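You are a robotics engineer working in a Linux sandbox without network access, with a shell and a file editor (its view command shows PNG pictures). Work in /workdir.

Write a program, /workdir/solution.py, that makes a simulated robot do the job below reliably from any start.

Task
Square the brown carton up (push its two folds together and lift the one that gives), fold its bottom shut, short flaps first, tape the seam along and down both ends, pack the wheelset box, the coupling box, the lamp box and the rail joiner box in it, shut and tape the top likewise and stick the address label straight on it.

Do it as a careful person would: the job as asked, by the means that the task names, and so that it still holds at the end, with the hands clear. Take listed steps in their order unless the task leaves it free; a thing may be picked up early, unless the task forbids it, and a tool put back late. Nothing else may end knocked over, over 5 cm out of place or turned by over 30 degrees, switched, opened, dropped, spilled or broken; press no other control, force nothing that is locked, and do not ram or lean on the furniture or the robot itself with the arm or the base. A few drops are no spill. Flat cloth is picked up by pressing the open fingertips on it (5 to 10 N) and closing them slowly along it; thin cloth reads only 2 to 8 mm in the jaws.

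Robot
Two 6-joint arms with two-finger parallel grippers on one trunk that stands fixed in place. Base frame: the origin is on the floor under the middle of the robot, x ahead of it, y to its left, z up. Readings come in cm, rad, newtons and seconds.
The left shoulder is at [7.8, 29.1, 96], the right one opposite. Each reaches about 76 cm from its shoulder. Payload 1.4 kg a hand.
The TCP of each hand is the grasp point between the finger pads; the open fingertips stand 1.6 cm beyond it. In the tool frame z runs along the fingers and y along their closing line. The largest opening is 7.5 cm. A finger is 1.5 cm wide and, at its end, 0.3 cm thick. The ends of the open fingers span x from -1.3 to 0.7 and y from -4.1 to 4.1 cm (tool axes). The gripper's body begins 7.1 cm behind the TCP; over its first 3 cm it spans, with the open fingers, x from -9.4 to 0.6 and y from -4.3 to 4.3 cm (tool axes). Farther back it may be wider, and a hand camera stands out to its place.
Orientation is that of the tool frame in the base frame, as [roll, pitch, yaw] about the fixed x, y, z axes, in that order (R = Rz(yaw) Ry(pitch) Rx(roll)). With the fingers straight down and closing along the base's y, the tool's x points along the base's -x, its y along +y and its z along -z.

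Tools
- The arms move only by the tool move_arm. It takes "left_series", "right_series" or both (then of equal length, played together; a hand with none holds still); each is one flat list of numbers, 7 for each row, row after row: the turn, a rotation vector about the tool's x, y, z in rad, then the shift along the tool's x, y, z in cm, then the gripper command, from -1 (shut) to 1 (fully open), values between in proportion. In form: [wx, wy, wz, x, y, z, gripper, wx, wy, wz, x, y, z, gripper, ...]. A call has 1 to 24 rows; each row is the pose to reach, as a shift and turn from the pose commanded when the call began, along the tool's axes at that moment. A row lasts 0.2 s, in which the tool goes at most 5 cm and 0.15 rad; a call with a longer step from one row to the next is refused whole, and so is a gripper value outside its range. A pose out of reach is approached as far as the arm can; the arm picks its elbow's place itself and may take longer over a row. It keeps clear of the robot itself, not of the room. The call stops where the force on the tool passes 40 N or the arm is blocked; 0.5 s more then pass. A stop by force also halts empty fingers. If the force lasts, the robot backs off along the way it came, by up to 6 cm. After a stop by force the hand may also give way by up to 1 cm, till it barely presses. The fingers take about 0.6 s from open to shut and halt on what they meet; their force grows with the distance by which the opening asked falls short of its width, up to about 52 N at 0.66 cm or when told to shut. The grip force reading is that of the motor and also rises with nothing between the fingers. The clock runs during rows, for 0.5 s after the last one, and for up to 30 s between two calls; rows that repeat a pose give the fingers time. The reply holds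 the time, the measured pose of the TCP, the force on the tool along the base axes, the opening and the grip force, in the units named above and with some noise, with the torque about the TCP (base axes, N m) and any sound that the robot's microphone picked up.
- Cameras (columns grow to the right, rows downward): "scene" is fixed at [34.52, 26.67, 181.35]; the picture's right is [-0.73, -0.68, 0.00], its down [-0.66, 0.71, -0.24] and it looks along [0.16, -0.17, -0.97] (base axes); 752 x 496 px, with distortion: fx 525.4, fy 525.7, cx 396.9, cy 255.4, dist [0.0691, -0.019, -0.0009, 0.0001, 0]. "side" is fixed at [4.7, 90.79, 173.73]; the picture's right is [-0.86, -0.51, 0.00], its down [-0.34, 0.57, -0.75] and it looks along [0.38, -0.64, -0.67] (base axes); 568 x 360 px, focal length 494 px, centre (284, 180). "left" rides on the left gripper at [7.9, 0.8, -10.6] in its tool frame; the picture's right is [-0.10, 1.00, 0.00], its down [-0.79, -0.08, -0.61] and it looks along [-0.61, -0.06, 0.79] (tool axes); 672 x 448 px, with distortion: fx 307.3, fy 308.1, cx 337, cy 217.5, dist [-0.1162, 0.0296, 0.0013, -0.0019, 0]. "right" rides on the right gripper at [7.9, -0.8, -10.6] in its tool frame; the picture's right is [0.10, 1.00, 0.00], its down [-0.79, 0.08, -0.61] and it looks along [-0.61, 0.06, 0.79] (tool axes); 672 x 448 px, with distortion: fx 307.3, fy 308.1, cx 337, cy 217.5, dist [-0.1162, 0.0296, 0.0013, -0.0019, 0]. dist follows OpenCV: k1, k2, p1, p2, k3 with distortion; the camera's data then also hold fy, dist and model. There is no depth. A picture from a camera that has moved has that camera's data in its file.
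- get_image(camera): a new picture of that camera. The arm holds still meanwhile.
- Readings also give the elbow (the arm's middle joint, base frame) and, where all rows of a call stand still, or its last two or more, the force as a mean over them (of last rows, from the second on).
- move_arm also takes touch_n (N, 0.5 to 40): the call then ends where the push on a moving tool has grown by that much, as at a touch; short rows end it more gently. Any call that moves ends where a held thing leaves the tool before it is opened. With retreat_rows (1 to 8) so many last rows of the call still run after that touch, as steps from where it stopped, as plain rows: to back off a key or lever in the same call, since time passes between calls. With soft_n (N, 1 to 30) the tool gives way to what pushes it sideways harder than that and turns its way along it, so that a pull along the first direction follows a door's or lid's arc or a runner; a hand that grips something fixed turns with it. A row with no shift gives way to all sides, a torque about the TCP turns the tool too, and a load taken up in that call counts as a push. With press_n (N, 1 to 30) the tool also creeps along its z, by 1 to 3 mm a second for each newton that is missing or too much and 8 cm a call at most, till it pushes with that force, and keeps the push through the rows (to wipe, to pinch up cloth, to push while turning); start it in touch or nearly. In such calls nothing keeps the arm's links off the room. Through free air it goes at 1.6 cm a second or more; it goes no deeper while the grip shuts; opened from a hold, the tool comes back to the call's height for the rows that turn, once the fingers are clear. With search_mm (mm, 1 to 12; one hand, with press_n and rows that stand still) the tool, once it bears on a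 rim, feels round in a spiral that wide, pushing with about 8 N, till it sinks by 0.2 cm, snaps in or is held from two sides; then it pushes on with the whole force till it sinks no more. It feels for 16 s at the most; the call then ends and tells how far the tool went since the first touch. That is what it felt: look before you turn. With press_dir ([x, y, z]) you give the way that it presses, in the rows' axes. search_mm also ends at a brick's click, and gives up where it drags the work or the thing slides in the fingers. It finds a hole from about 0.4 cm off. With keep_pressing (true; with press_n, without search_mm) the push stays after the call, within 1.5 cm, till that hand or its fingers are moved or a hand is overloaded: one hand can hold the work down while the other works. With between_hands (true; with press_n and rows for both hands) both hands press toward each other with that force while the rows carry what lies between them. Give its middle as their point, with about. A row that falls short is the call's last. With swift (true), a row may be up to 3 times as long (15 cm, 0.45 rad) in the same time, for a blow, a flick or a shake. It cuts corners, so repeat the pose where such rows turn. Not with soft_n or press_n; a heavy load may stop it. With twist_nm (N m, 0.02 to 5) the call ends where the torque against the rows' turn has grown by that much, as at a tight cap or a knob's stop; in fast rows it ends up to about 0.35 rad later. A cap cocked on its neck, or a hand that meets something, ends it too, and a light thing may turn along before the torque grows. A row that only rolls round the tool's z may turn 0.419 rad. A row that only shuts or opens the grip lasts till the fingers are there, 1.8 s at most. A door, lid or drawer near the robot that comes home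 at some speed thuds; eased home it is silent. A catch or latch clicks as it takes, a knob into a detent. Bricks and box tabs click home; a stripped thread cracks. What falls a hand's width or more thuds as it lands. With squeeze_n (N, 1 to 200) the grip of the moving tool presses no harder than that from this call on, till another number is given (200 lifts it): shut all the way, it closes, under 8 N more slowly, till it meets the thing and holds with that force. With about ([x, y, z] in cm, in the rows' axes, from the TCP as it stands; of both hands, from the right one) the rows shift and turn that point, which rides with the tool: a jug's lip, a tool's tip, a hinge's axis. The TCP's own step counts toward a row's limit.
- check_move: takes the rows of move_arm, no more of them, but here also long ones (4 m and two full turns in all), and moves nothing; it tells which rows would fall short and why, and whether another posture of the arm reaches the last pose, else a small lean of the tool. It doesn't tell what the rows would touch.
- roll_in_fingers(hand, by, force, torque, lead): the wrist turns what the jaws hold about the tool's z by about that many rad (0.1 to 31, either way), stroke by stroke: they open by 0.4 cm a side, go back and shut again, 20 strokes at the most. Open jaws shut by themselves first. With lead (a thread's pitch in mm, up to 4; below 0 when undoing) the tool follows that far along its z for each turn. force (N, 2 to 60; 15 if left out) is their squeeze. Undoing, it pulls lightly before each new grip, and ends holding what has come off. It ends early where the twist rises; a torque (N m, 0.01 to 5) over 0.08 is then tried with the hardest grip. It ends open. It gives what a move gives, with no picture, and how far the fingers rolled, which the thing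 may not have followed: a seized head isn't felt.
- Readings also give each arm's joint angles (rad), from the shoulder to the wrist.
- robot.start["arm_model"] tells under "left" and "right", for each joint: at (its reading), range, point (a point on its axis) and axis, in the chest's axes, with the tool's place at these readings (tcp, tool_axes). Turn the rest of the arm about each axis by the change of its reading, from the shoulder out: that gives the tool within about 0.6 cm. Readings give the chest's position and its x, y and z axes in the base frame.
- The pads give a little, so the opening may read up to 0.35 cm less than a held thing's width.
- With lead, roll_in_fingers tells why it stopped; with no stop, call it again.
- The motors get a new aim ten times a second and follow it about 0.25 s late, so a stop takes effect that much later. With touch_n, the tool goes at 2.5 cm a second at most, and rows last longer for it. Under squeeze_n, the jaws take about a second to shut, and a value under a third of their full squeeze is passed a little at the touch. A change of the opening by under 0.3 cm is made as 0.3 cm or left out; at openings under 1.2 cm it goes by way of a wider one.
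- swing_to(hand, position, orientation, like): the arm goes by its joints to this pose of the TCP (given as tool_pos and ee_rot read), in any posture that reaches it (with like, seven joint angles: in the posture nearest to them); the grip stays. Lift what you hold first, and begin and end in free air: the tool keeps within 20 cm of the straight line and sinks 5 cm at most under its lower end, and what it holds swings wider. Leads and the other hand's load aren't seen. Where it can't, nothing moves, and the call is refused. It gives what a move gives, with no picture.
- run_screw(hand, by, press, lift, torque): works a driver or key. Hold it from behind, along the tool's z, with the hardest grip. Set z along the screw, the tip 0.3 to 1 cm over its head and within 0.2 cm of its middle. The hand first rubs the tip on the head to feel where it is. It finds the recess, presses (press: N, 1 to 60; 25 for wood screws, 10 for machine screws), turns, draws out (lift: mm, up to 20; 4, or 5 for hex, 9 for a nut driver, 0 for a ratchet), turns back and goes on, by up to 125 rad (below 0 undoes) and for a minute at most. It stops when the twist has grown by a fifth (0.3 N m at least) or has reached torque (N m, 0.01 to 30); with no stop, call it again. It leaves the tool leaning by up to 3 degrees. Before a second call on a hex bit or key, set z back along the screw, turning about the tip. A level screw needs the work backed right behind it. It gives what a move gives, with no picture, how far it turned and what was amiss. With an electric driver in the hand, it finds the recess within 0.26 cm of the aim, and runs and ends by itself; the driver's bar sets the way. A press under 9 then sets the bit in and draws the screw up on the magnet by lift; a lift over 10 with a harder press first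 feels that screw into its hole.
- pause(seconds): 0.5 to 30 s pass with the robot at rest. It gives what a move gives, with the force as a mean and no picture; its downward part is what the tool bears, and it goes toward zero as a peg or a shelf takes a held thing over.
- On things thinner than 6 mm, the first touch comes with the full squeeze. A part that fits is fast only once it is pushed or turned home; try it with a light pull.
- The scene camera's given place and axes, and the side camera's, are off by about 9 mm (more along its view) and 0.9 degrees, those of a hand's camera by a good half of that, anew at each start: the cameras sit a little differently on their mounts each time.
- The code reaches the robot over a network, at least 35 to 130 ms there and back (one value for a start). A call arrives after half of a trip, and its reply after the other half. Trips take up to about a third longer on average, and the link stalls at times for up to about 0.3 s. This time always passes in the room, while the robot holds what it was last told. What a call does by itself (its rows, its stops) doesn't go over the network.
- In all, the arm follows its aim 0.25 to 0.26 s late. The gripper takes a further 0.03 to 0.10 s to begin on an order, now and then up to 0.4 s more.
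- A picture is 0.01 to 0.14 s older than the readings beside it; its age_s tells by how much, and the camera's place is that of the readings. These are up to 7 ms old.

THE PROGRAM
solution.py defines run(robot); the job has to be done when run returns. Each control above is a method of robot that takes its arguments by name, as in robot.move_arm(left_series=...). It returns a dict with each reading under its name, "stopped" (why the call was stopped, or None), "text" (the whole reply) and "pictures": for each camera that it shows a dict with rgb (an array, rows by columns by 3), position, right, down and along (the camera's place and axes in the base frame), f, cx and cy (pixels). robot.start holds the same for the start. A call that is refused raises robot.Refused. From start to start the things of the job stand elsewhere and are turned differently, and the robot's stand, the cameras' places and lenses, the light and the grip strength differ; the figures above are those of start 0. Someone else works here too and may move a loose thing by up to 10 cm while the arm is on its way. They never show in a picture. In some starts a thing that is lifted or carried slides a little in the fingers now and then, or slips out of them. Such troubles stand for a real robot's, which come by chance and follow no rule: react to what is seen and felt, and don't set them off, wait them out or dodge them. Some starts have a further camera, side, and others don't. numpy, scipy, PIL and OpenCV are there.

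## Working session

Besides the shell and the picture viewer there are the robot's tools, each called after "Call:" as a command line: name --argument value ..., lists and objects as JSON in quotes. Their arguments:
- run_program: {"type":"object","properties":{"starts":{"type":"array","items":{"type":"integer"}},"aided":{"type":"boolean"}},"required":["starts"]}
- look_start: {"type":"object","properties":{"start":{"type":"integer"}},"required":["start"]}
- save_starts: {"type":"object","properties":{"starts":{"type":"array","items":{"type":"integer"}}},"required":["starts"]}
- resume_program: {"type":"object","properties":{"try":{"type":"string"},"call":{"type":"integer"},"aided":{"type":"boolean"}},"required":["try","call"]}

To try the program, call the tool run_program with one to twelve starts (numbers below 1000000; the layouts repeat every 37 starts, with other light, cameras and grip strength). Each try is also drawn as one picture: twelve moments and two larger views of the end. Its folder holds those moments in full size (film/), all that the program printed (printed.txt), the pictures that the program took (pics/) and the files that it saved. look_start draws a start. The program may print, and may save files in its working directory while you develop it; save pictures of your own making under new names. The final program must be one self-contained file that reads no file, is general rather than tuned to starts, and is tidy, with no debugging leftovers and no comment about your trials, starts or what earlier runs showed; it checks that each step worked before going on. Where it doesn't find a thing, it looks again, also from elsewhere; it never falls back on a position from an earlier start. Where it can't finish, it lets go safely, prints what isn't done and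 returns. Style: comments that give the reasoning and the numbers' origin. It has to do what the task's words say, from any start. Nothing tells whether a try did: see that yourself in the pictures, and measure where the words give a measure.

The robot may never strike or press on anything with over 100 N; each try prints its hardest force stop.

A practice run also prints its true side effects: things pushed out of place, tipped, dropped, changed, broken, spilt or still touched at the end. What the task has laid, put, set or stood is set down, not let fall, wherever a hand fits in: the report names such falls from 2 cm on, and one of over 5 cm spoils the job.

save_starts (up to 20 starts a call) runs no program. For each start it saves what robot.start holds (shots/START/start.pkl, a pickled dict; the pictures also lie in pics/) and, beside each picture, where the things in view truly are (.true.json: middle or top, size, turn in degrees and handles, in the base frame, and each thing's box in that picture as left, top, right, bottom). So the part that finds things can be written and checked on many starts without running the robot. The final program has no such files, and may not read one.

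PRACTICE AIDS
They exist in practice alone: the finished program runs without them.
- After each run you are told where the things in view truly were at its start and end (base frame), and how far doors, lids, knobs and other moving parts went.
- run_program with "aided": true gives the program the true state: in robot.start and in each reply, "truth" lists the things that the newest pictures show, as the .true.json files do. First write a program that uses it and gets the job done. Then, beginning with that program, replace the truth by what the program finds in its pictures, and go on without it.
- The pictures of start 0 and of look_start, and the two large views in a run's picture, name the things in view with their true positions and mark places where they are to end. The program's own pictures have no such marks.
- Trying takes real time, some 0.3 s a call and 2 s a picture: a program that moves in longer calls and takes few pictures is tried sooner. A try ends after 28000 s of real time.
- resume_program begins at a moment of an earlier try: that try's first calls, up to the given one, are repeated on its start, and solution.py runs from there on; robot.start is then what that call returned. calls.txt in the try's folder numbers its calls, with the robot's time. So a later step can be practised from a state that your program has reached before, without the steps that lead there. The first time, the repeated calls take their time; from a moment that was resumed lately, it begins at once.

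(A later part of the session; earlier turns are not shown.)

View /workdir/v/g.png

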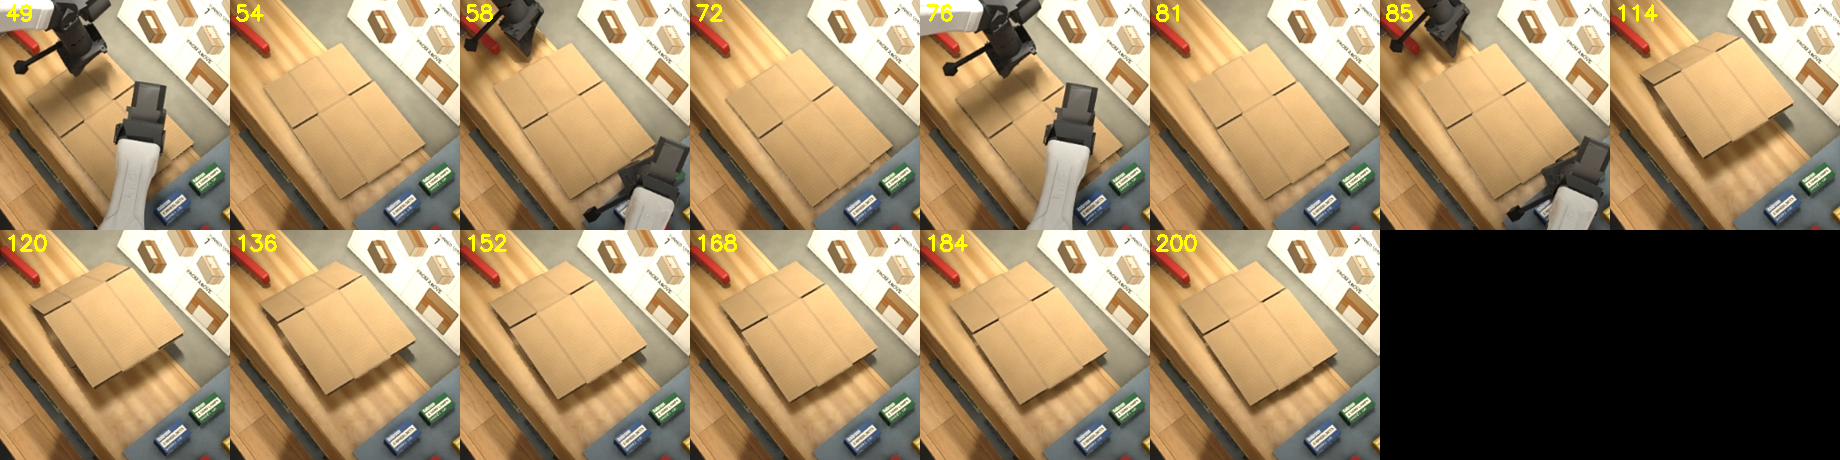

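View /workdir/v/end.png

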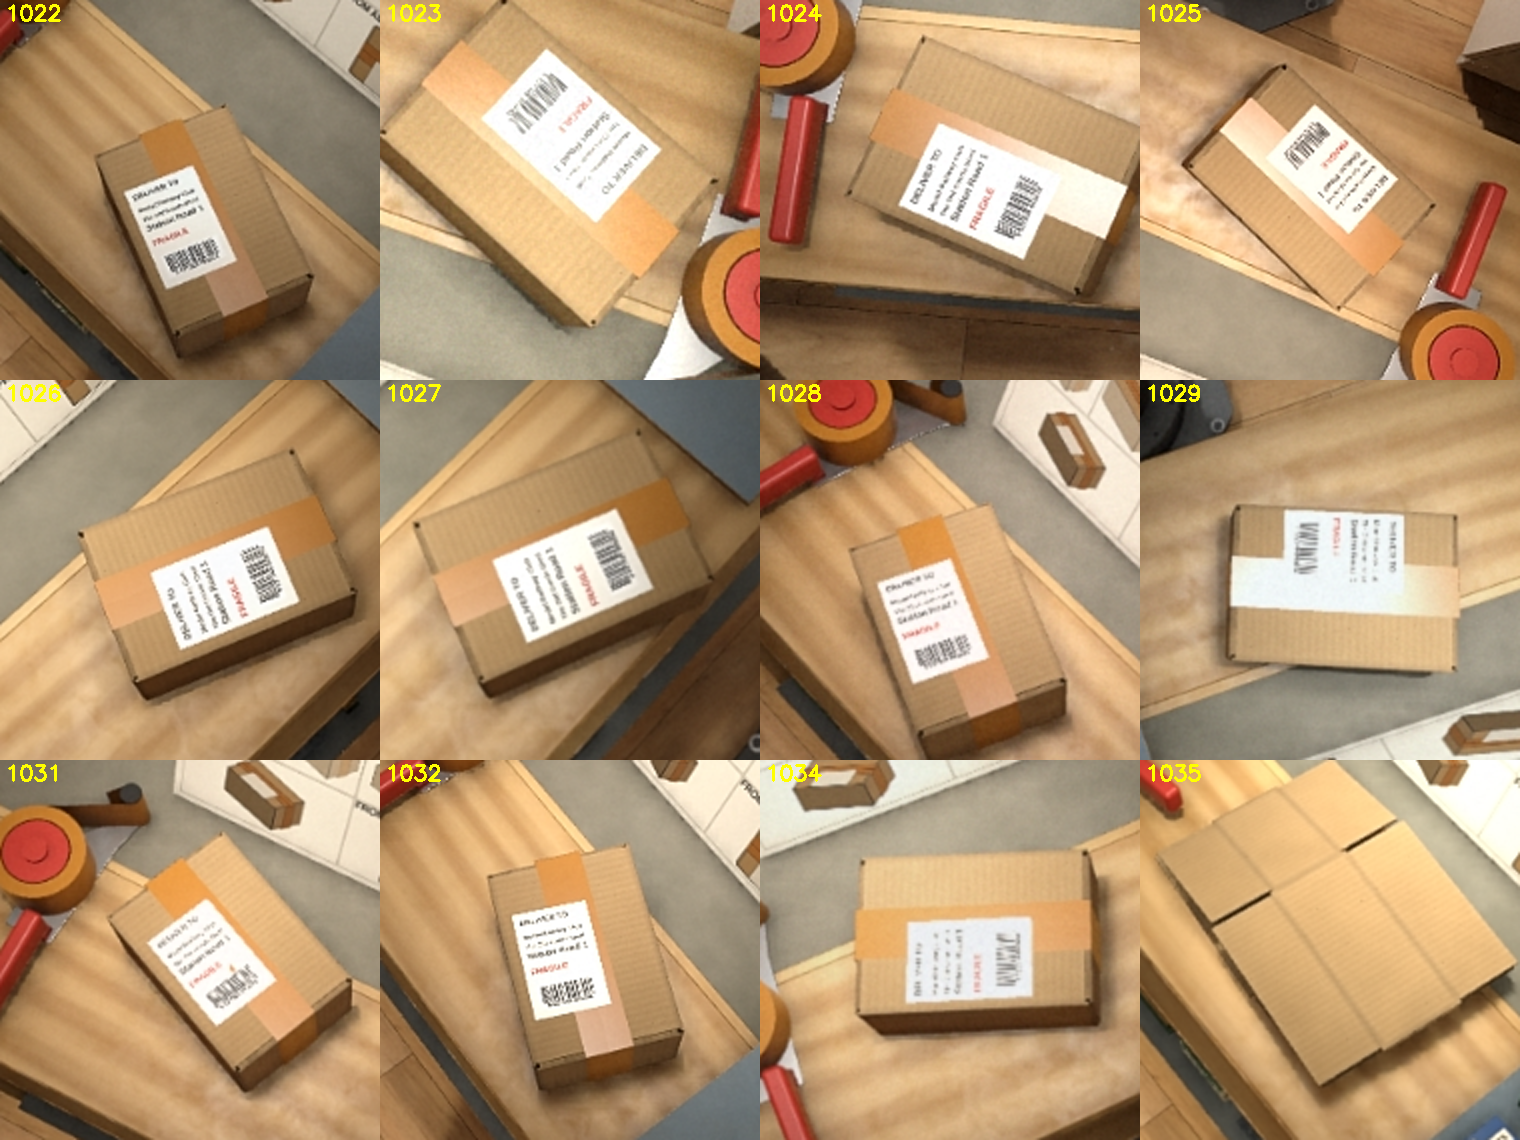

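```bash
cd /workdir; sed -n 1,420p src/f_job.py
```

```text
# ---------------------------------------------------------------------------------------
# The job
# ---------------------------------------------------------------------------------------

# A thing that lies about: its looks, the least score of a true match, and the middle and
# size of the room it takes. The scores lie between those of true and of false matches.
Thing = namedtuple("Thing", "shape score middle size")
THINGS = {
    "board": Thing(board_shape(), 0.4, (0, 0, -BOARD[2] / 2), BOARD),
    "label": Thing(label_shape(True), 0.7, (1.4, 0, -3.75), (14.2, 12, 7.5)),
    "gun": Thing(gun_shape(), 0.45, (9.3, 1.75, 2.9), (30.7, 12.5, 5.8)),
    "flat carton": Thing(flat_shape(), 0.66, (0, -HALF_X, 0.6), (2 * OPEN, 2 * (HALF_X + HALF_Y), 1.2)),
}
STRAYED_SCORE = 0.48   # for a box anywhere and on any face, where chance fits better
CARTON_SCORE = 0.22
GUN_EVIDENCE = 12
TRIES = 7


def sliding_grasp(tilt, gun, up=0):
    return Goal(gun.at(0, 0, 1 + up), aim(gun.yaw, tilt))


def working_grasp(gun, up=0):
    """4 cm ahead of the handle's middle, with the tool's x toward the gun's nose: only so
    can the wrist roll it through the whole stroke."""
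    return Goal(gun.at(4, 0, 0.5 + up), aim(gun.yaw, 0, 180))


WORKING_GRIP = Pose(*working_grasp(Place(NOTHING, 0))[:2])
STRETCHES = "right end", "seam", "left end"

# The carton is worked on with its right end turned toward the right arm, which can then
# reach round to the far flap while the left hand brings the gun from the near side.
WORK_YAW = -22
PACKING_LEAN = 17   # lifts the hand's camera over the short flap
# Where each box goes in the carton: the left or right end, and the x of the far or near row.
SLOTS = dict(zip(BOXES, ((1, 3.1), (-1, 3.1), (1, -2.2), (-1, -2.2))))

# From these two poses the left hand's camera sees the bench beside and behind the carton.
SCANNING = Goal(vec(29, 43, 106), aim(24, 29), gap=WIDE), Goal(vec(33, 55, 107), aim(-2, 34, -50), gap=WIDE)

# For calibrating, left hand and right. The fingertips are shown to the scene camera flat
# side up, over the middle of the work: x, y and azimuth. The hands' cameras look down on
# the things with their wrists rolled all ways: x, y, z, azimuth, tilt and roll.
SHOWING = (((52, 22, -35), (48, -10, 45)), ((52, 18, -50), (50, 2, 80)), ((42, 20, -30), (42, 4, 60)))
LOOKING = (((44, 24, 96, -17, 13, 100), (43, -9, 97, 42, 28, -100)),
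           ((42, 18, 95, 5, 18, 0), (36, -15, 96, 30, 14, 0)),
           ((47, 22, 93, 12, 14, -100), (43, -14, 95, 13, 38, 100)),
           ((51, 25, 95, 18, 14, -140), (45, -4, 94, -23, 30, 140)))


class Job:
    def __init__(self, robot):
        self.robot = robot
        self.rig = Rig(robot)
        self.left, self.right = self.rig.hands
        self.places = {}
        self.carton = None
        self.gun_home = None   # where the gun lay at first
        self.gun_park = None   # where it lies ready
        self.gun_grip = None   # the hand's pose in its axes
        self.gun_finds = []    # how it has been found lying since it was lost
        self.first_offset = None   # where the hand's camera saw it when it was taken
        self.errors = None     # of the cameras and arms, once they are calibrated
        self.sizes = {name: size for name, (_, size) in BOXES.items()}   # as they lie
        self.attitudes = []    # how else the carton may be lying if a turn goes wrong
        self.way_out = []      # takes the left hand out of the carton
        self.lost = set()      # things whose places are in doubt
        self.label_grip = None
        self.label_laid = False

    def steps(self):
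        """What is to be done, in order."""
        close = (("fold the short flaps of the {}", self.fold_short_flaps),
                 ("fold the long flaps of the {}", self.fold_long_flaps),
                 ("tape the {}", self.tape))
        return [("find the things", self.survey),
                ("lay the tape gun ready", self.park_gun),
                ("square the carton up", self.square),
                ("stand the carton bottom up", self.stand_up),
                *[(name.format("bottom"), step) for name, step in close],
                ("turn the carton over", self.turn_over),
                *[("pack the " + name, partial(self.pack, name)) for name in BOXES],
                *[(name.format("top"), step) for name, step in close],
                ("put the tape gun back", self.return_gun),
                ("stick the label on", self.stick_label)]

    def attempt(self, step):
        """Every step starts from what it finds, so after a snag it can simply be run again."""
        for tries in range(TRIES):
            try:
                if tries:
                    self.clear_hands()
                    self.take_stock()
                return step()
            except (Snag, self.robot.Refused) as snag:
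                if tries == TRIES - 1:
                    raise Snag(str(snag)) from snag
                print(f"Once more, since {snag}.")

    def clear_hands(self):
        """Lets go of the carton, backs away from it and puts down what is carried."""
        rig, eased = self.rig, {}
        for hand in rig.hands:
            on_card = not hand.holds and hand.gap == 0 and hand.width > 0.12
            eased[hand] = [Goal(hand.p, hand.R, gap=hand.width + 1.5 if on_card else hand.gap)] * 3
        rig.send(eased)
        for hand in rig.hands:
            name = hand.holds
            if name not in (None, "label") and hand.width < 1:
                # A box that has slipped out is looked for under the hand.
                below = vec(*hand.p[:2], self.ground(hand.p))
                self.note(name, self.places[name]._replace(p=below) if name in BOXES else self.places[name])
                self.lost.add(name)
                hand.let_go()
        way_out, self.way_out = self.way_out, []
        above = [goal for goal in way_out if goal.p[2] > self.left.p[2]]
        if above:
            rig.go(self.left, *above)
        for hand in rig.hands:
            # The best of some short ways: back along the fingers, up, or out to either side.
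            ways = [Goal(hand.p + 4 * way + 2 * Z, hand.R) for way in (-hand.R[:, 2], Z, Y, -Y, -X)]
            ways = [goal for goal in ways if hand.joints_for(goal)[1] > 0] + [Goal(hand.p, hand.R)]
            rig.go(hand, max(ways, key=lambda goal: rig.ease(hand, [goal])), step=1)
            hand.recover_command()
        if self.left.holds == "gun":
            self.lay_gun_down()

    def take_stock(self):
        self.rest()
        for hand in self.rig.hands:
            hand.recover_command()
        if self.carton:
            self.see_carton("shear", "near", "far", "left", "right")
        if "gun" in self.lost:
            self.fetch_gun()

    def give_up(self):
        for wind_down in (self.clear_hands, self.put_boxes_down, self.rest):
            try:
                wind_down()
            except (Snag, self.robot.Refused) as snag:
                print(f"While letting go: {snag}.")

    # -- Looking ------------------------------------------------------------------------

    def look(self, camera="scene"):
        picture = self.robot.get_image(camera=camera)["pictures"][camera]
        view = View(picture, self.left.covers() + self.right.covers(), 1 if camera == "scene" else 2)
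        if self.errors is None:
            return view
        if camera == "scene":
            return view.moved(self.errors[camera])
        hand = self.left if camera == "left" else self.right
        return hand.arm.carry(view, hand.joints, self.errors[camera, "camera"])

    def rest(self, *hands):
        """Takes the hands out of the view: out to the sides, or with a load to its refuge."""
        goals = {hand: hand.refuge if hand.holds else Goal(vec(29, 55 * hand.side, 100), aim(47 * hand.side, 30))
                 for hand in hands or self.rig.hands}
        goals = {hand: goal for hand, goal in goals.items() if goal and length(goal.p - hand.p) > 3}
        if goals:
            self.rig.travel(goals)

    def note(self, name, place):
        self.places[name] = place
        self.rig.obstacles[name] = [block(place, self.thing(name).middle, self.thing(name).size)]

    def thing(self, name):
        if name in BOXES:
            return Thing(box_shape(name, self.sizes[name]), 0.42, (0, 0, self.sizes[name][2] / 2), self.sizes[name])
        return THINGS[name]

    def note_carton(self, carton):
        self.carton = carton.grounded()
        self.rig.obstacles["carton"] = [self.carton.block()]

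    def spot(self, view, name, guesses, reach, swing):
        """Notes the thing's place if the view shows it near one of the guesses."""
        if name in BOXES and self.errors:
            # Glare can wash a box's colour out, and then another box would fit as well.
            view.covers += [block(self.places[other], (0, 0, size[2] / 2), vec(*size) + 0.8)
                            for other, size in self.sizes.items() if other != name and other in self.places]
        thing = self.thing(name)
        place, score = max((view.find(thing.shape, guess, reach, swing) for guess in guesses), key=lambda fit: fit[1])
        found = score > thing.score
        if name in BOXES and name in self.places:
            # A box that may have fallen can lie on any face, and on the board or beside it.
            place = place._replace(p=vec(*place.p[:2], self.ground(place.p)))
            long, wide, high = BOXES[name][1]
            fits = [(*view.find(box_shape(name, size), place, 2, 90), size, bonus) for size, bonus in (
                ((long, wide, high), 0.05), ((long, high, wide), 0), ((wide, high, long), 0))]
            place, score, size, _ = max(fits, key=lambda fit: fit[1] + fit[3])
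            found = score > STRAYED_SCORE and place.p[0] > self.front - 3
            if found:
                self.sizes[name] = size
        if found:
            self.note(name, place)
        return found

    def ground(self, point):
        """The height of what lies under a point: the carton's floor, the board or the bench."""
        for place, half, height in ((self.carton and self.carton.place, (HALF_X, HALF_Y), 2 * CARD),
                                    (self.places["board"], (BOARD[0] / 2, BOARD[1] / 2), BOARD[2])):
            if place and (np.abs(place.local(point)[:2]) < half).all():
                return BENCH + height
        return BENCH

    def hand_views(self, point):
        """Pictures of a point from the nearer empty hand, each from another side."""
        hand = max(self.rig.hands, key=lambda hand: (not hand.holds, hand.side * (point[1] - 5)))

        def facing(azimuth, distance, tilt):
            # The camera's free view, between its rim and the fingertips, is some 22 degrees off the fingers' line.
            R = aim(azimuth, tilt)
            return Goal(point - distance * aim(azimuth, tilt + 22)[:, 2] - R @ HAND_CAMERA, R, gap=WIDE)

        for azimuth in bearing(point - hand.arm.turret) + vec(0, 25, -25):
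            goals = [facing(azimuth, distance, tilt) for tilt in (15, 22, 30, 38, 46) for distance in (40, 33)]
            if self.rig.try_travel({hand: self.rig.choose(hand, goals, lambda goal: [goal], enough=0.6)}):
                yield self.look(hand.name)

    def look_for(self, name, guesses, reach, swing):
        """From above, else from a hand, whose picture takes in less of the bench."""
        self.rest()
        closer = self.hand_views(np.mean([guess.p for guess in guesses], 0))
        if not (self.spot(self.look(), name, guesses, reach, swing)
                or any(self.spot(view, name, guesses, np.minimum(reach, (12, 16)), swing) for view in closer)):
            raise Snag(f"the {name} is not to be found")

    def search(self, name):
        """Finds a thing that may no longer be where it was."""
        self.look_for(name, [self.places[name]], *(22, 90) if name in BOXES else (12, 45))

    def reach_for(self, name, goals_of, camera):
        """Travels to goals beside a thing, and makes sure that it hasn't been moved since."""
        for _ in range(3):
            before = self.places[name]
            self.rig.travel(goals_of(before))
            if self.look(camera).confirms(self.thing(name).shape, before, 0.8 * self.thing(name).score, 1.2):
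                return before
            self.search(name)
            if length(self.places[name].p - before.p) < 1:
                self.rig.travel(goals_of(self.places[name]))
                return self.places[name]
        raise Snag(f"the {name} keeps being elsewhere")

    def see_carton(self, *unknown):
        """Measures the carton's place and the named angles, and tells how it lies."""
        self.rest()
        for view in chain((self.look() for _ in range(2)), self.hand_views(self.carton.place.p)):
            carton, score = max((guess.fit(view, unknown) for guess in (self.carton, *self.attitudes)),
                                key=lambda fit: view.evidence(fit[0].shape(), fit[0].place))
            if score > CARTON_SCORE * (2 if carton.shape().spots else 1):
                self.attitudes = []
                return self.note_carton(carton)
            unknown = "shear", "near", "far", "left", "right"
        raise Snag("the carton is not to be seen as it should be")

    def approach(self, goals_of):
        """Travels to goals beside the carton, and makes sure that it hasn't been moved."""
        for _ in range(3):
            before = self.carton.place
            self.rig.travel(goals_of(before))
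            if self.look().confirms(self.carton.shape(), before, CARTON_SCORE, 0.8):
                return before
            self.see_carton()
            if not self.carton.place.differs(before, 0.8, 3):
                self.rig.travel(goals_of(self.carton.place))
                return self.carton.place
        raise Snag("the carton keeps being elsewhere")

    def whereabouts(self):
        """Each thing, where to begin looking for it, and how far off and turned it may be.
        The feeder and the boxes stand on the board, the feeder at either end."""
        yield "board", [Place(vec(57, -18, BENCH + BOARD[2]), 0)], (12, 16), 35
        board = self.places.get("board")
        if board:
            yield "label", [Place(board.at(11 * end, 0, LABEL_Z - board.p[2]), board.yaw + 90 - 90 * end)
                            for end in (1, -1)], 6, 15
            for name in BOXES:
                yield name, [board], (20, 10), 30
        yield "flat carton", [Place(vec(48, 20, BENCH), 0)], (10, 18), 35
        yield "gun", [Place(vec(42, 42, BENCH), 0)], (10, 18), 35

    def survey(self):
        # Till the things are found, all that is lower than the feeder counts as taken.
        # Behind the work stands the instruction card.
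        self.rig.obstacles = {"bench": [Block(vec(100, 0, BENCH - 20), LEVEL, vec(73, 200, 20))],
                              "trunk": [Block(vec(0, 0, 66), LEVEL, vec(15.8, 45, 20)),
                                        *[Block(vec(4, y, 90), LEVEL, vec(8, 4, 12)) for y in (-30, 30)]],
                              "card": [Block(vec(80, 25, 95), LEVEL, vec(15, 27, 15))],
                              "unseen": [Block(vec(65, 0, BENCH), LEVEL, vec(35, 70, 9))]}
        self.places = {}
        self.rest()
        view = self.look()
        for thing in self.whereabouts():
            self.spot(view, *thing)
        if not self.places:
            raise Snag("nothing is in view to calibrate by")
        if self.errors is None:
            self.calibrate(view)
        for name, *where in self.whereabouts():
            if name not in self.places:
                self.look_for(name, *where)
        del self.rig.obstacles["unseen"]
        board = self.places["board"]
        corners = np.array([board.at(x * BOARD[0] / 2, y * BOARD[1] / 2, 0) for x in (-1, 1) for y in (-1, 1)])
        # There is bench at least as near as the board and the gun's butt, which lie on it.
        self.front = min(corners[:, 0].min(), self.places["gun"].at(-6.5, 0, 0)[0])
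        self.board_edge = corners[:, 1].max()
        self.rig.obstacles["card"] = [Block(vec(max(self.front + 48, 80), 25, 95), LEVEL, vec(15, 27, 15))]

    def calibrate(self, scene):
        hands = self.rig.hands
        things = {name: (self.thing(name).shape, place) for name, place in self.places.items()}
        calibration = Calibration(hands, things, scene)
        for poses in SHOWING:
            self.rig.travel({hand: Goal(vec(x, y, 93), aim(azimuth, 68, 90 * hand.side), gap=0)
                             for hand, (x, y, azimuth) in zip(hands, poses)})
            view = self.look()
            view.covers = []
            for hand in hands:
                calibration.add_fingertips(view, hand)
        calibration.solve()
        for poses in LOOKING:
            self.rig.travel({hand: Goal(vec(*pose[:3]), aim(*pose[3:]), gap=WIDE) for hand, pose in zip(hands, poses)})
            for hand in hands:
                calibration.add_hand_picture(self.look(hand.name), hand)
        calibration.solve()
        self.errors = calibration.errors
        for hand in hands:
            hand.correct(self.errors[hand.name])
        for name in things:
            self.note(name, calibration.place(name, self.errors))
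        self.rest()

    # -- The tape gun ---------------------------------------------------------------------

    def grasp_gun(self, grasp):
        """Shuts the left hand on the handle; grasp gives its goal for a place of the gun."""
        rig, hand = self.rig, self.left
        if "gun" in self.lost:
            self.fetch_gun()
        self.lost.add("gun")
        gun = self.reach_for("gun", lambda gun: {hand: grasp(gun, 6)._replace(gap=WIDE)}, "left")
        rig.go(hand, grasp(gun))
        rig.grip(hand, 0, squeeze_n=200)
        if not 1.5 < hand.width < 3:   # the handle is 2.2 cm thick
            self.let_gun_go()
            raise Snag("the fingers missed the gun's handle")
        return gun

    def let_gun_go(self):
        self.rig.grip(self.left, WIDE)
        self.rig.shift(self.left, -6 * self.left.goal.R[:, 2], step=2.5)

    def note_gun(self, place):
        self.note("gun", place)
        self.lost.discard("gun")
        self.gun_finds = []

    def slide_gun(self, target):
        """Slides the gun over the bench. It turns about its handle with its nose far from
        the robot, so it goes outward before it turns to the left, and turns back first."""
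        def way(gun):
            return gun, Place(target.p, gun.yaw) if target.yaw > gun.yaw else Place(gun.p, target.yaw), target

        tilt = self.rig.choose(self.left, (0, 8, 16, 24), lambda tilt: [
            sliding_grasp(tilt, place, up) for place in way(self.places["gun"]) for up in (0, 6)],
            without=("gun", "flat carton"))
        gun = self.grasp_gun(partial(sliding_grasp, tilt))
        self.rig.go(self.left, *[sliding_grasp(tilt, place) for place in way(gun)[1:]], step=2)
        self.let_gun_go()
        self.note_gun(target)

    def park_gun(self):
        """Lays the gun out of the carton's way, nose to the left, where the wrist can
        take it from both sides."""
        first = max(50, self.places["flat carton"].p[1] + 22, self.flat_spot().p[1] + 22)
        spots = [Place(vec(self.front + x, first + y, BENCH), yaw)
                 for y in (0, -2, -4) for x in (9, 7.5, 6) for yaw in (98, 103, 108)]

        def grasps(gun):
            return [grasp(gun, up) for grasp in (partial(sliding_grasp, 0), working_grasp) for up in (0, 6)]

        self.gun_home = self.gun_home or self.places["gun"]
        self.gun_park = self.rig.choose(self.left, spots, grasps, without=("gun", "flat carton"))
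        self.slide_gun(self.gun_park)

    def return_gun(self):
        self.slide_gun(self.gun_home)

    def hold_gun(self, grip):
        held, self.gun_grip = grip.inverse(), grip
        self.left.take("gun", np.column_stack([held.at(GUN_BALLS[:, :3]), GUN_BALLS[:, 3]]), self.left.refuge,
                       (held.at(GUN_MIDDLE), -GUN_WEIGHT * Z))
        self.rig.obstacles.pop("gun", None)

    def take_gun(self):
        hand = self.left
        self.grasp_gun(working_grasp)
        self.hold_gun(WORKING_GRIP)
        self.rig.shift(hand, NOTHING, 6 * Z)
        # The camera's mount accounts for 0.6 cm at the most; the rest is a slip.
        self.first_offset = np.clip(self.gun_offset()[0], -0.6, 0.6)
        self.check_grip()
        hand.refuge = hand.goal

    def gun_offset(self):
        return gun_offset(self.look("left"), Pose(self.left.tip, self.left.R).then(WORKING_GRIP.inverse()))

    def check_grip(self):
        """Makes the roller the hand's working point, wherever the handle has slid to. Across
        the handle the camera is only good for changes, and the gun may have pitched."""
        offset, score = self.gun_offset()
        along, across = offset[0], offset[2] - self.first_offset[2]
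```

```bash
cd /workdir; grep -n "def " src/f_job.py | sed -n 30,120p; awk '/def flat_spot/,/def stand_up/' src/f_job.py
```

```text
369:        def way(gun):
380:    def park_gun(self):
387:        def grasps(gun):
394:    def return_gun(self):
397:    def hold_gun(self, grip):
403:    def take_gun(self):
413:    def gun_offset(self):
416:    def check_grip(self):
427:    def gun_rests(self):
451:    def rests_in_reach(self, grip, joints, rests, faults):
460:    def lay_gun_down(self):
481:    def fetch_gun(self):
511:    def best_gun_grip(self, gun):
528:    def carry_gun(self, gun, grip, skew):
541:    def reach_out(self, points, gap):
544:        def goals(style):
551:    def topple_gun(self, gun):
560:    def drag_gun(self, gun):
580:    def lying_spot(self):
585:    def flat_spot(self):
592:    def drag_flat(self, target):
594:        def tip(style, place, height, force=0):
605:        def tips(place, height, force=0):
614:    def square(self):
622:    def open_flat(self):
637:    def raise_wall(self, height):
646:        def beside(flat, up=2.2):
650:        def squeeze(*stations):
657:        def arc(angle, high_pose):
664:        def let_go(change):
699:    def lean_over(self):
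708:        def on_top(angle, radius):
723:    def tumble(self, grip, radius, after):
734:        def path(place):
747:    def bring(self, spot, distance=3, angle=8):
757:    def carry(self, path, force):
762:        def touch(hand, style, axis, half, force=0):
773:        def pinch(axis, half, force=0):
776:        def follow(stations):
787:    def work_spot(self, least_y=14, from_board=16.5, from_feeder=35):
794:    def closing_spot(self):
802:    def standing_spot(self):
806:    def packing_spot(self):
810:    def stand_up(self):
817:        def on_flap(hand, start, spot, grip, turned, up=0.7, out=0, gap=None):
825:        def easiest(spot, grips, stations):
827:            def goals(hand, grip):
835:        def first_grips(spot):
839:        def second_grips(spot):
854:        def together(grips, *stations, **options):
875:    def grip_card(self, hand):
880:    def turn_over(self):
891:    def fold_short_flaps(self):
902:    def push_short_flaps(self, pushers, deepest):
914:        def on_flap(hand, style, place, angle, force=5.5, off=0):
939:        def fold(stations, step):
950:    def fold_long_flaps(self):
963:    def on_corner(place, side, tilt, angle, out=0, force=0, gap=None):
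969:    def roll_flap(self, name, side):
976:        def corner(angle, out=0, force=0):
979:        def bar(place, style, back=0):
986:        def roll(*angles):
990:        def ease_in(angle):
1005:        def ready(place):
1028:    def tape(self):
1041:    def roller(self, y, z, lean, push=(0, 0)):
1047:    def stroke(self, *stations, step=0.5):
1053:    def note_tape(self, stretch, rips):
1058:    def tail(self):
1062:    def tack(self):
1066:        def astride(place, tilt, angle, force=0, up=0):
1089:    def down_left_end(self):
1108:    def lay_strip(self):
1112:        def steady(place, azimuth, up=0, force=0):
1140:    def pack(self, name):
1159:    def is_packed(self, name):
1162:    def find_box(self, name):
1170:    def from_above(self, name, place, lean, up=0, tilt=0):
1177:    def left_grasp(self, name, place):
1180:        def ease(grasp):
1188:    def right_grasp(self, name, place, style, up=0):
1195:    def grasp_box(self, hand, name, goal):
1216:    def set_box_down(self, hand, goal, place, play):
1223:    def put_boxes_down(self):
1232:    def hand_over(self, name):
1240:        def at_spot(style, up=0):
1244:        def goals(place, style):
1247:        def easiest(place):
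1253:        def ease(place):
1267:    def draw_box(self, name, ease):
1276:        def is_free(shift):
    def flat_spot(self):
        """The right fingertip needs 4 cm between its fold and the board. If that puts the
        carton far to the left, it has to lie nearer for the right arm to reach."""
        x, y, _ = self.lying_spot().p
        more = max(self.board_edge + 29 - y, 0)
        return Place(vec(min(x, 51.5 - more), y + more, BENCH), min(more, 5) - 6)

    def drag_flat(self, target):
        """Slides the flat carton with a fingertip on each of its upper walls."""
        def tip(style, place, height, force=0):
            x, y, azimuth, tilt = style
            R = aim(azimuth, tilt)
            return Goal(place.at(x, y, height) - 0.6 * R[:, 0], R, -force * Z, 0)

        styles = {hand: self.rig.choose(
            hand, [(x, y, azimuth, tilt) for tilt in (15, 30, 45) for x in (0, -4)],
            lambda style: [tip(style, place, height) for place in (self.places["flat carton"], target)
                           for height in (1, 5)], without=("flat carton",))
            for hand, y, azimuth in ((self.left, 5, -10), (self.right, -19, 40))}

        def tips(place, height, force=0):
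            return {hand: tip(style, place, height, force) for hand, style in styles.items()}

        flat = self.reach_for("flat carton", partial(tips, height=5), "scene")
        stations = tips(flat, 1.3), tips(flat, 0.9, 6), tips(target, 0.9, 6), tips(target, 1.3), tips(target, 5)
        self.rig.move({hand: [goals[hand] for goals in stations] for hand in styles}, step=1)
        self.note("flat carton", target)
        self.search("flat carton")

    def square(self):
        if self.carton is None:
            self.open_flat()
        self.lean_over()
        self.see_carton("shear")
        if abs(self.carton.shear) > 12:
            raise Snag("the carton doesn't stay square")

    def open_flat(self):
        """The right fingertip has to bear on its fold at the height of the crease, about a
        centimetre above where it bears on the bench; only then do the two layers part.
        Lower, the carton is lifted shut; higher, the fingertip slips over it."""
        height = 0.95
        for _ in range(8):
            if self.places["flat carton"].differs(self.flat_spot(), 2, 4):
                self.drag_flat(self.flat_spot())
            change = self.raise_wall(height)
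            if not change:
                return
            height += change
            self.search("flat carton")
        raise Snag("the flat carton doesn't open")

    def raise_wall(self, height):
        """Pushes the folds together and lifts the right one till its wall is upright; the
        left fingertip stands on the bench as a stop. If the carton stays flat, it gives how
        much higher the next try should be."""
        rig, left, right = self.rig, self.left, self.right
        stop_pose = rz(15) @ ry(-12) @ aim(-90, 24, 90)
        low_pose = rz(-12) @ ry(-14) @ rx(30) @ aim(0, 0)
        wall = 2 * HALF_X

        def beside(flat, up=2.2):
            return {left: Goal(flat.at(0.3, HALF_Y + 1.5, up), flat.R @ stop_pose, gap=0),
                    right: Goal(flat.at(0.3, -HALF_Y - wall - 1.5, up), flat.R @ low_pose, gap=0)}

        def squeeze(*stations):
            """Lifts and pushes; gives how far apart the folds then are."""
            rig.move({left: [Goal(stop, left.goal.R, -0.6 * force * along - 6 * Z) for _, force in stations],
                      right: [Goal(start + up * Z, flat.R @ low_pose, force * along) for up, force in stations]},
                     step=0.5)
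            return length(right.tip - left.tip)

        def arc(angle, high_pose):
            # The creases push back with 8 N at first and 4 N at last. Only a harder push,
            # aimed toward the other fold, keeps the lower wall on the bench.
            push = rx(-0.7 * angle) @ Y * np.interp(angle, (35, 70), (12, 7))
            return Goal(start - 0.5 * Z + (along * (1 - cos(angle)) + Z * sin(angle)) * wall,
                        flat.R @ blend(low_pose, high_pose, (angle - 20) / 60), flat.R @ push)

        def let_go(change):
            rig.move({hand: [Goal(hand.tip - hand.goal.R[:, 2], hand.goal.R), goal]
                      for hand, goal in beside(flat, 4).items()})
            return change

        flat = self.reach_for("flat carton", beside, "scene")
        along = flat.R @ Y
        rig.move({hand: [goal._replace(push=-4 * Z)] for hand, goal in beside(flat, 0.2).items()}, step=0.5)
        rig.go(left, Goal(left.tip, left.goal.R, -6 * Z))
        rig.settle(right, Goal(right.tip + height * Z, right.goal.R), within=0.07)
        rig.shift(right, 3.6 * along, step=0.5)
        stop, start = left.tip, right.tip
        flat_length = squeeze((1, 4), (2.5, 4))
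        # The creases give at 10 to 16 N.
        if flat_length < 2 * HALF_Y + wall - 1.5 or squeeze((2.5, 10), (2.5, 19)) < flat_length - 2.5:
            return let_go(-0.2)
        squeeze((2.5, 12))
        high_pose = rig.choose(right, [rz(5) @ ry(-a) @ rx(b) @ aim(0, 0) for a, b in ((32, 32), (38, 37), (44, 42))],
                               lambda pose: [arc(a, pose) for a in (50, 90)], without=("flat carton",))
        rig.go(right, arc(20, high_pose), arc(35, high_pose), step=1)
        # With the wall raised by 35 degrees, the folds are 1.6 cm closer than when flat;
        # the harder push adds 0.5 cm to that in the readings.
        closer = flat_length - length(right.tip - left.tip)
        if not 1.1 < closer < 3.5:
            rig.go(right, arc(15, high_pose), Goal(start, flat.R @ low_pose, along * 2), step=1)
            return let_go(0.16 if closer < 2 else -0.12)
        # The stop has to make way for the left wall. Friction on the bench takes over.
        bear = flat.R @ vec(0, 2, -11)
        rig.go(right, *[arc(a, high_pose) for a in range(45, 80, 10)], arc(82, high_pose)._replace(push=bear), step=1.2)
        rig.go(left, Goal(stop + 0.5 * Z + along, left.goal.R), Goal(stop + 3 * Z + 4 * along, left.goal.R))
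        rig.go(right, arc(90, high_pose)._replace(push=bear), step=1.2)
        del rig.obstacles["flat carton"]
        self.note_carton(Carton(Place(start + along * (wall + HALF_Y + 0.3) - flat.R @ X * 0.3, flat.yaw), True, False))
        return 0

    def lean_over(self):
        """The creases spring back by about 50 degrees. So the carton is leant 45 degrees
        past square by a fingertip on its upper wall, and kept so while they creep."""
        rig, left, right = self.rig, self.left, self.right
        place, begin = self.carton.place, int(90 + self.carton.shear)
        pose = place.R @ ry(-25) @ aim(-90, 20, 90)
        # The creases of the lower wall lie one card up, and the fingertip two more above that.
        pivot = vec(*place.at(0, -2 - HALF_X * sin(self.carton.shear), 0)[:2], BENCH + 2 * CARD)

        def on_top(angle, radius):
            return Goal(pivot + place.R @ vec(0, -cos(angle), sin(angle)) * radius, pose, gap=0)

        top = on_top(begin, 2 * HALF_X)
        rig.travel({left: top._replace(p=top.p + 3 * Z)})
        pivot += (0.3 - rig.feel({left: top._replace(p=top.p + 0.3 * Z, push=-5 * Z)})) * Z
        if length(right.tip - place.p) < 20:
            rig.shift(right, 1.5 * Z - place.R @ Y * 3)
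        rig.go(left, *[on_top(a, 13.9) for a in range(begin, 125, 10)], on_top(130, 14.1), on_top(136, 14.1), step=1.2)
        rig.pause(10)
        rig.go(left, *[on_top(a, 14.3) for a in (130, 120, 110, 100, 88)], on_top(88, 18), step=1.2)
        self.note_carton(self.carton._replace(shear=0))

    # -- Turning --------------------------------------------------------------------------

    def tumble(self, grip, radius, after):
        """A quarter turn, near side up. The carton is pinched between two fingertips on its
        end walls, at grip (x and z), off its centre of mass toward the side that is to come
        up. Lifted by radius, it swings round under its own weight; it is set down as after.
        """
        after = after.grounded()
        end = Place(after.place.at(grip[1], 0, -grip[0]), after.place.yaw)
        # Swinging, the far side reaches out by the radius, which must stay short of the card.
        # The hands sag by 0.4 cm, and the carton creeps down in the pinch by up to 1 cm.
        high = Place(vec(min(end.p[0] - 2, 61 - radius), end.p[1], BENCH + radius + 2.2), end.yaw)

        def path(place):
            start = Place(place.at(grip[0], 0, grip[1]), place.yaw)
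            return [start, Place(start.p + (high.p - start.p) * (0.4, 0.15, 0.5), start.yaw), high,
                    Place(end.p + end.R @ vec(-1.5, 0, 1.2), end.yaw), Place(end.p + 0.1 * Z, end.yaw)]

        # 4 N hold the carton's 1 N with room to spare, and still let it swing.
        self.attitudes = [after, self.carton._replace(place=after.place).grounded()]
        self.carry(path, 4)
        self.note_carton(after)
        self.see_carton()
        if self.carton.lying != after.lying:
            raise Snag("the carton has swung back")

    def bring(self, spot, distance=3, angle=8):
        """Slides the carton to a spot, unless it is about there."""
        target = self.carton._replace(place=spot).grounded()
        # The lying tube would buckle in a firm pinch halfway up its walls.
        lower, force = (4, 3) if target.lying else (0, 6)
        if self.carton.place.differs(target.place, distance, angle):
            self.carry(lambda start: [Place(p - lower * Z, yaw) for p, yaw in (start, target.place)], force)
            self.note_carton(target)
            self.see_carton(*() if target.foot_shut else ["shear"])

    def carry(self, path, force):
        """Pinches the end walls and takes the line between the fingertips along a path,
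        which is a function of the carton's place."""
        rig = self.rig

        def touch(hand, style, axis, half, force=0):
            azimuth, tilt = style
            R = aim(axis.yaw / 2 - hand.side * azimuth, tilt, 90 * hand.side)
            # The corner on the camera's side is the one that touches.
            return Goal(axis.at(0, hand.side * half, 0) - 0.7 * R[:, 0], R, axis.R @ Y * -hand.side * force, 0)

        styles = {hand: rig.choose(hand, [(first - less, tilt) for tilt in (70, 62, 54) for less in (0, 8, 16)],
                                   lambda style: [touch(hand, style, axis, half) for axis in path(self.carton.place)
                                                  for half in (END, END + 3)], without=("carton",))
                  for hand, first in ((self.left, 65), (self.right, 72))}

        def pinch(axis, half, force=0):
            return {hand: touch(hand, style, axis, half, force) for hand, style in styles.items()}

        def follow(stations):
            rig.move({hand: [goals[hand] for goals in stations] for hand in styles}, step=1)

        axes = path(self.approach(lambda place: pinch(path(place)[0], END + 3)))
        half = END - rig.feel(pinch(axes[0], END, force), before=0.9, beyond=1.3, stride=0.3)
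        follow([pinch(axis, half, force) for axis in axes[1:3]])
        if axes[3:]:
            rig.pause(2)   # for the swing to die down
            follow([pinch(axis, half, force) for axis in axes[3:]])
        follow([pinch(axes[-1], half + away) for away in (1, 3.5)])

    def work_spot(self, least_y=14, from_board=16.5, from_feeder=35):
        """The right hand passes over the boxes, but not over a feeder at the board's near end."""
        label = self.places["label"].p
        if label[0] < self.places["board"].p[0]:
            least_y = max(least_y, label[1] + from_feeder)
        return Place(vec(np.clip(self.front + 10, 45, 48), max(least_y, self.board_edge + from_board), 0), WORK_YAW)

    def closing_spot(self):
        """The work spot, or as much farther off as the right wrist needs to roll the far flap in."""
        (x, y, _), height = self.work_spot().p, self.carton.place.p[2]
        spots = [Place(vec(min(x + out, 48), y + left, height), WORK_YAW)
                 for out, left in ((0, 0), (1.5, 0), (3, 0), (3, 2), (3, 4))]
        return self.rig.choose(self.right, spots, lambda spot: [self.on_corner(spot, 1, 70, 82)],
                               without=("carton",), enough=0.5)

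    def standing_spot(self):
        """Where the carton is stood up; the right wrist can't follow it round to the working yaw."""
        return Place(self.work_spot(from_board=13.5, from_feeder=29).p - X, -6)

    def packing_spot(self):
        """Farther left, to leave room for handing the boxes over."""
        return self.work_spot(25, 28)._replace(yaw=-16)

    def stand_up(self):
```

```bash
cd /workdir; awk '/^class Carton/,/^def box_shape|^def board_shape|^class Calibration/' src/d_vision.py | head -190; cat src/c_rig.py | sed -n 130,283p
```

```text
class Carton(namedtuple("Carton", "place lying foot_shut shear near far left right taped",
                        defaults=(0, 0, 0, 0, 0, ()))):
    """The opened carton. Its place is the middle of its walls. The end that is worked on
    next is up, or faces the robot while it lies; the other end is its foot. Shear is how
    many degrees its corners are out of square, the far (or upper) wall to the left.
    The next four are how far the flaps of the working end are folded, and taped names
    the stretches of its seam that are."""

    def grounded(self):
        """The same, with its middle at the height that the bench gives it."""
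        height = MID_X * cos(self.shear) + CARD / 2 if self.lying else SHUT if self.foot_shut else OPEN
        return self._replace(place=self.place._replace(p=vec(*self.place.p[:2], BENCH + height)))

    def shape(self):
        shape = Shape()
        across, along, up = (ry(-90) if self.lying else LEVEL).T
        slant = across * cos(self.shear) + along * sin(self.shear)
        walls = ((-slant * MID_X, along * MID_Y, LONG_HINGE, self.near),
                 (slant * MID_X, along * MID_Y, LONG_HINGE, self.far),
                 (along * MID_Y, slant * MID_X, SHORT_HINGE, self.left),
                 (-along * MID_Y, slant * MID_X, SHORT_HINGE, self.right))
        rims = []
        for middle, half, hinge, fold in walls:
            inward = np.cross(up, half) / length(half)
            inward *= -np.sign(inward @ middle)
            foot = hinge if self.foot_shut else hinge + FLAP
            shape.sheet(middle - half - up * foot, 2 * half, up * (foot + hinge), open_end=abs(fold) < 25)
            flap = FLAP * (up * cos(fold) + inward * sin(fold))
            shape.sheet(middle - half * 0.97 + up * hinge, 1.94 * half, flap, open_start=True, open_end="seam" in self.taped)
            if flap[2] > 2:
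                rims.append(middle + up * hinge + flap + half * np.linspace(-0.9, 0.9, 15)[:, None])
        if rims:
            shape.spots["flutes"] = np.vstack(rims)
        for x in (-TAPE / 2, TAPE / 2) if "seam" in self.taped else ():
            shape.edge(vec(x, -END, SHUT), vec(x, END, SHUT))
        return shape

    def block(self):
        flaps = min(self.near, self.far, self.left, self.right)
        top, foot = SHUT + FLAP * max(cos(flaps), 0), SHUT if self.foot_shut else OPEN
        long = 2 * (END + MID_X * abs(sin(self.shear)))
        if self.lying:
            return block(self.place, ((foot - top) / 2, 0, 0), (top + foot, long, 2 * MID_X + CARD))
        return block(self.place, (0, 0, (top - foot) / 2), (2 * MID_X + CARD, long, top + foot))

    def mended(self, view):
        """The same, moved by the little that makes it fit the view."""
        place = view.polish(self.shape(), self.place)[0]
        return self if place.differs(self.place, 2.5, 5) else self._replace(place=place)

    def limits(self, name):
        """Left alone, a flap springs back but doesn't fold any further. A short flap stays
        down under a long one."""
        if name == "shear":
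            return -75, 45
        if self.lying:
            return 0, 0
        held = name in ("left", "right") and max(self.near, self.far) > 25
        return 70 if held else -45, min(getattr(self, name) + 20, 93)

    def bent(self, name, angle):
        """The same with one angle changed. The upper wall, which shows best, stays put."""
        shift = MID_X * (sin(self.shear) - sin(angle)) if self.lying and name == "shear" else 0
        return self._replace(place=Place(self.place.at(0, shift, 0), self.place.yaw), **{name: angle}).grounded()

    def with_angles(self, view, unknown):
        """Tries the unknown angles in turn, and mends the place after each round."""
        # The rim of a lying carton's shadow would pass for the foot of a wall.
        carton, faint = self, 0.38 if self.lying else 0.15
        for steps in both_ways(100, 5), both_ways(6, 2):
            for name in unknown:
                low, high = self.limits(name)
                angles = [a for a in getattr(carton, name) + steps if low <= a <= high]
                carton = max([carton] + [carton.bent(name, a) for a in angles],
                             key=lambda c: view.evidence(c.shape(), c.place, faint))
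            carton = carton._replace(place=view.polish(carton.shape(), carton.place)[0])
        return carton

    def fit(self, view, unknown):
        """The carton as the view shows it, and the score."""
        fits = [view.polish(self.shape(), self.place), view.find(self.shape(), self.place, 12, 35)]
        place = fits[int(fits[1][1] > 1.05 * fits[0][1])][0]
        carton = self._replace(place=place)
        if unknown and not self.taped:
            # From above, a flap's lean can pass for a shift of the whole, so both are tried.
            shifts = ([(0, 0)] + [(1.2, 0), (-1.2, 0)] * ("far" in unknown)
                      + [(0, 1.2), (0, -1.2)] * ("left" in unknown))
            carton = max((self._replace(place=Place(place.at(x, y, 0), place.yaw)).with_angles(view, unknown)
                          for x, y in shifts), key=lambda c: view.evidence(c.shape(), c.place))
        return carton, view.polish(carton.shape(), carton.place)[1]
        last = {hand: hand.command for hand in goals}
        for step in zip(*goals.values()):
            ahead = {hand: hand.command_for(goal) for hand, goal in zip(goals, step)}
            # Bracing can lengthen a row beyond the 5 cm and 0.15 rad allowed.
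            parts = max(int(max(length(ahead[h][0] - last[h][0]) / 4.6,
                                length(rotvec(last[h][1].T @ ahead[h][1])) / 0.145)) + 1 for h in goals)
            for hand, goal in zip(goals, step):
                (p0, R0), (p1, R1) = last[hand], ahead[hand]
                rows[hand] += [(p0 + (p1 - p0) * share, blend(R0, R1, share), goal)
                               for share in np.arange(1, parts + 1) / parts]
            last = ahead
        for first in range(0, len(next(iter(rows.values()))), 24):
            series = {}
            for hand in goals:
                p0, R0 = hand.command
                series[hand.name + "_series"] = [
                    float(number) for p, R, goal in rows[hand][first:first + 24]
                    for number in (*rotvec(R0.T @ R), *((p - TIP * R[:, 2] - p0) @ R0 + TIP * Z),
                                   np.clip(2 * goal.gap / WIDE - 1, -1, 1))]
            reply = self.robot.move_arm(**series, **options)
            self.read(reply)
            for hand in goals:
                p, R, hand.goal = rows[hand][first:first + 24][-1]
                hand.command, hand.gap = (p, R), hand.goal.gap
            if reply["stopped"]:
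                for hand in self.hands:
                    hand.restart()
                raise Snag("a move was stopped: " + reply["stopped"][:60])
            short = [hand for hand in goals if re.search(
                rf"^{hand.name}.*(out of reach|would meet)", reply["text"], re.MULTILINE)]
            for hand in short:
                hand.restart()
            if short:
                raise Snag(f"the {short[0].name} hand fell short of its pose")

    def move(self, paths, step=1.5, **options):
        """Takes the hands together through their goals, along straight lines of step cm a row."""
        goals = {hand: [hand.goal._replace(gap=hand.gap)] for hand in paths}
        for targets in zip(*paths.values()):
            starts = [goals[hand][-1] for hand in paths]
            # The force changes by 3 N a row at the most, so that it doesn't come as a blow.
            count = max(int(max(length(b.p - a.p) / step, length(b.push - a.push) / 3,
                                length(rotvec(a.R.T @ b.R)) / min(0.08 * step, 0.13))) + 1
                        for a, b in zip(starts, targets))
            for hand, a, b in zip(paths, starts, targets):
                gap = a.gap if b.gap is None else b.gap
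                goals[hand] += [Goal(a.p + (b.p - a.p) * share, blend(a.R, b.R, share),
                                     a.push + (b.push - a.push) * share, a.gap + (gap - a.gap) * share)
                                for share in np.arange(1, count + 1) / count]
        self.send({hand: rows[1:] for hand, rows in goals.items()}, **options)

    def go(self, hand, *goals, **options):
        self.move({hand: goals}, **options)

    def shift(self, hand, *offsets, **options):
        """Moves the hand by these offsets from its last goal, and lets its push go."""
        p, R = hand.goal[:2]
        self.go(hand, *[Goal(p + offset, R) for offset in offsets], **options)

    def grip(self, hand, gap, **options):
        self.send({hand: [hand.goal._replace(gap=gap)] * 3}, **options)

    def settle(self, hand, goal, within=0.1):
        """Goes to a goal in free air and takes out what the joints' friction leaves over."""
        self.go(hand, goal, step=1)
        for _ in range(2):
            if length(goal.p - hand.p) > within:
                self.go(hand, goal._replace(p=hand.goal.p + 0.8 * (goal.p - hand.p)))

    def feel(self, goals, before=1.0, beyond=2.0, stride=0.4):
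        """Edges the hands along their pushes till they meet something near their goals, and
        leaves them bearing on it. Gives how much farther off it was, averaged over the hands.

        The force reading is swamped by friction, but a hand that stops following is plain.
        """
        ways = {hand: goal.push / length(goal.push) for hand, goal in goals.items()}

        def at(depth):
            return {hand: [goal._replace(p=goal.p + ways[hand] * depth, push=NOTHING)]
                    for hand, goal in goals.items()}

        def reached():
            return np.mean([(hand.p - goal.p) @ ways[hand] for hand, goal in goals.items()])

        # The run-up turns the joints' friction the way it will act from here on.
        self.move({hand: far + at(-before)[hand] for hand, far in at(-before - 1).items()}, step=0.8)
        last = reached()
        lag = np.clip(-before - last, 0, 0.4)
        for depth in np.arange(stride - before, beyond, stride):
            self.move(at(depth))
            if reached() - last < 0.45 * stride:
                offset = reached() + lag
                self.move({hand: [goal._replace(p=goal.p + ways[hand] * offset)]
                           for hand, goal in goals.items()})
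                return offset
            last = reached()
        raise Snag("nothing was felt where it should be")

    def travel(self, goals):
        """Takes the hands to their goals, one after the other, clear of everything known."""
        if not self.try_travel(goals):
            raise Snag("there is no way for " + " and ".join(
                f"the {hand.name} hand to {goal.p.round()}" for hand, goal in goals.items()))

    def try_travel(self, goals):
        # 2.5 cm cover the arm's errors and cut corners with ease, 1.2 cm will just do.
        for margin, order in product((2.5, 1.2), permutations(goals)):
            routes = self.routes({hand: goals[hand] for hand in order}, margin)
            if routes:
                for hand, rows in routes.items():
                    self.send({hand: rows})
                return True
        return False

    def routes(self, goals, margin):
        postures = {hand: hand.joints for hand in self.hands}
        routes = {}
        for hand, goal in goals.items():
            gap = hand.gap if goal.gap is None else goal.gap
            end, room = hand.joints_for(goal)
            if room < -0.04:
                return None
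            other = self.other(hand).bulk(postures[self.other(hand)])
            # The robot itself stops an arm that comes within 1 cm of the other one.
            route = air_between(hand.arm.bulk(end, gap), other) > 1 and find_route(
                postures[hand], end, partial(hand.bulk, gap=max(gap, hand.width)), self.blocks(), other, margin)
            if not route:
                return None
            postures[hand] = end
            # Rows as long as a row may be, evenly spaced along the route.
            joints = np.vstack([np.linspace(a, b, 40) for a, b in zip(route, route[1:])])
            tips, axes, _ = hand.arm.forward(joints)
            turns = length(rotvec(np.swapaxes(axes[:-1], 1, 2) @ axes[1:]))
            way = np.cumsum([0, *np.maximum(length(np.diff(tips, axis=0)) / 4, turns / 0.13) + 1e-9])
            marks = np.linspace(0, way[-1], int(way[-1]) + 2)[1:]
            tips, axes, _ = hand.arm.forward(np.column_stack([np.interp(marks, way, q) for q in joints.T]))
            routes[hand] = [Goal(tip + R @ hand.point, R, NOTHING, gap) for tip, R in zip(tips, axes)]
        return routes

    def ease(self, hand, goals, without=()):
        """How easy the hardest of these goals is. The bench is left to the goals themselves."""
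        table = Goal(np.array([g.p for g in goals]), np.array([g.R for g in goals]),
                     gap=hand.gap if goals[0].gap is None else goals[0].gap)
        return hand.eases(table, self.blocks(("bench", *without)), hand.cargo).min()

    def choose(self, hand, styles, goals_of, without=(), enough=1):
        """The first style of doing something that is easy enough for the arm, or else the easiest."""
        best = None, -np.inf
        for style in styles:
            ease = self.ease(hand, goals_of(style), without)
            if ease >= enough:
                return style
            best = max(best, (style, ease), key=lambda pair: pair[1])
        return best[0]
```

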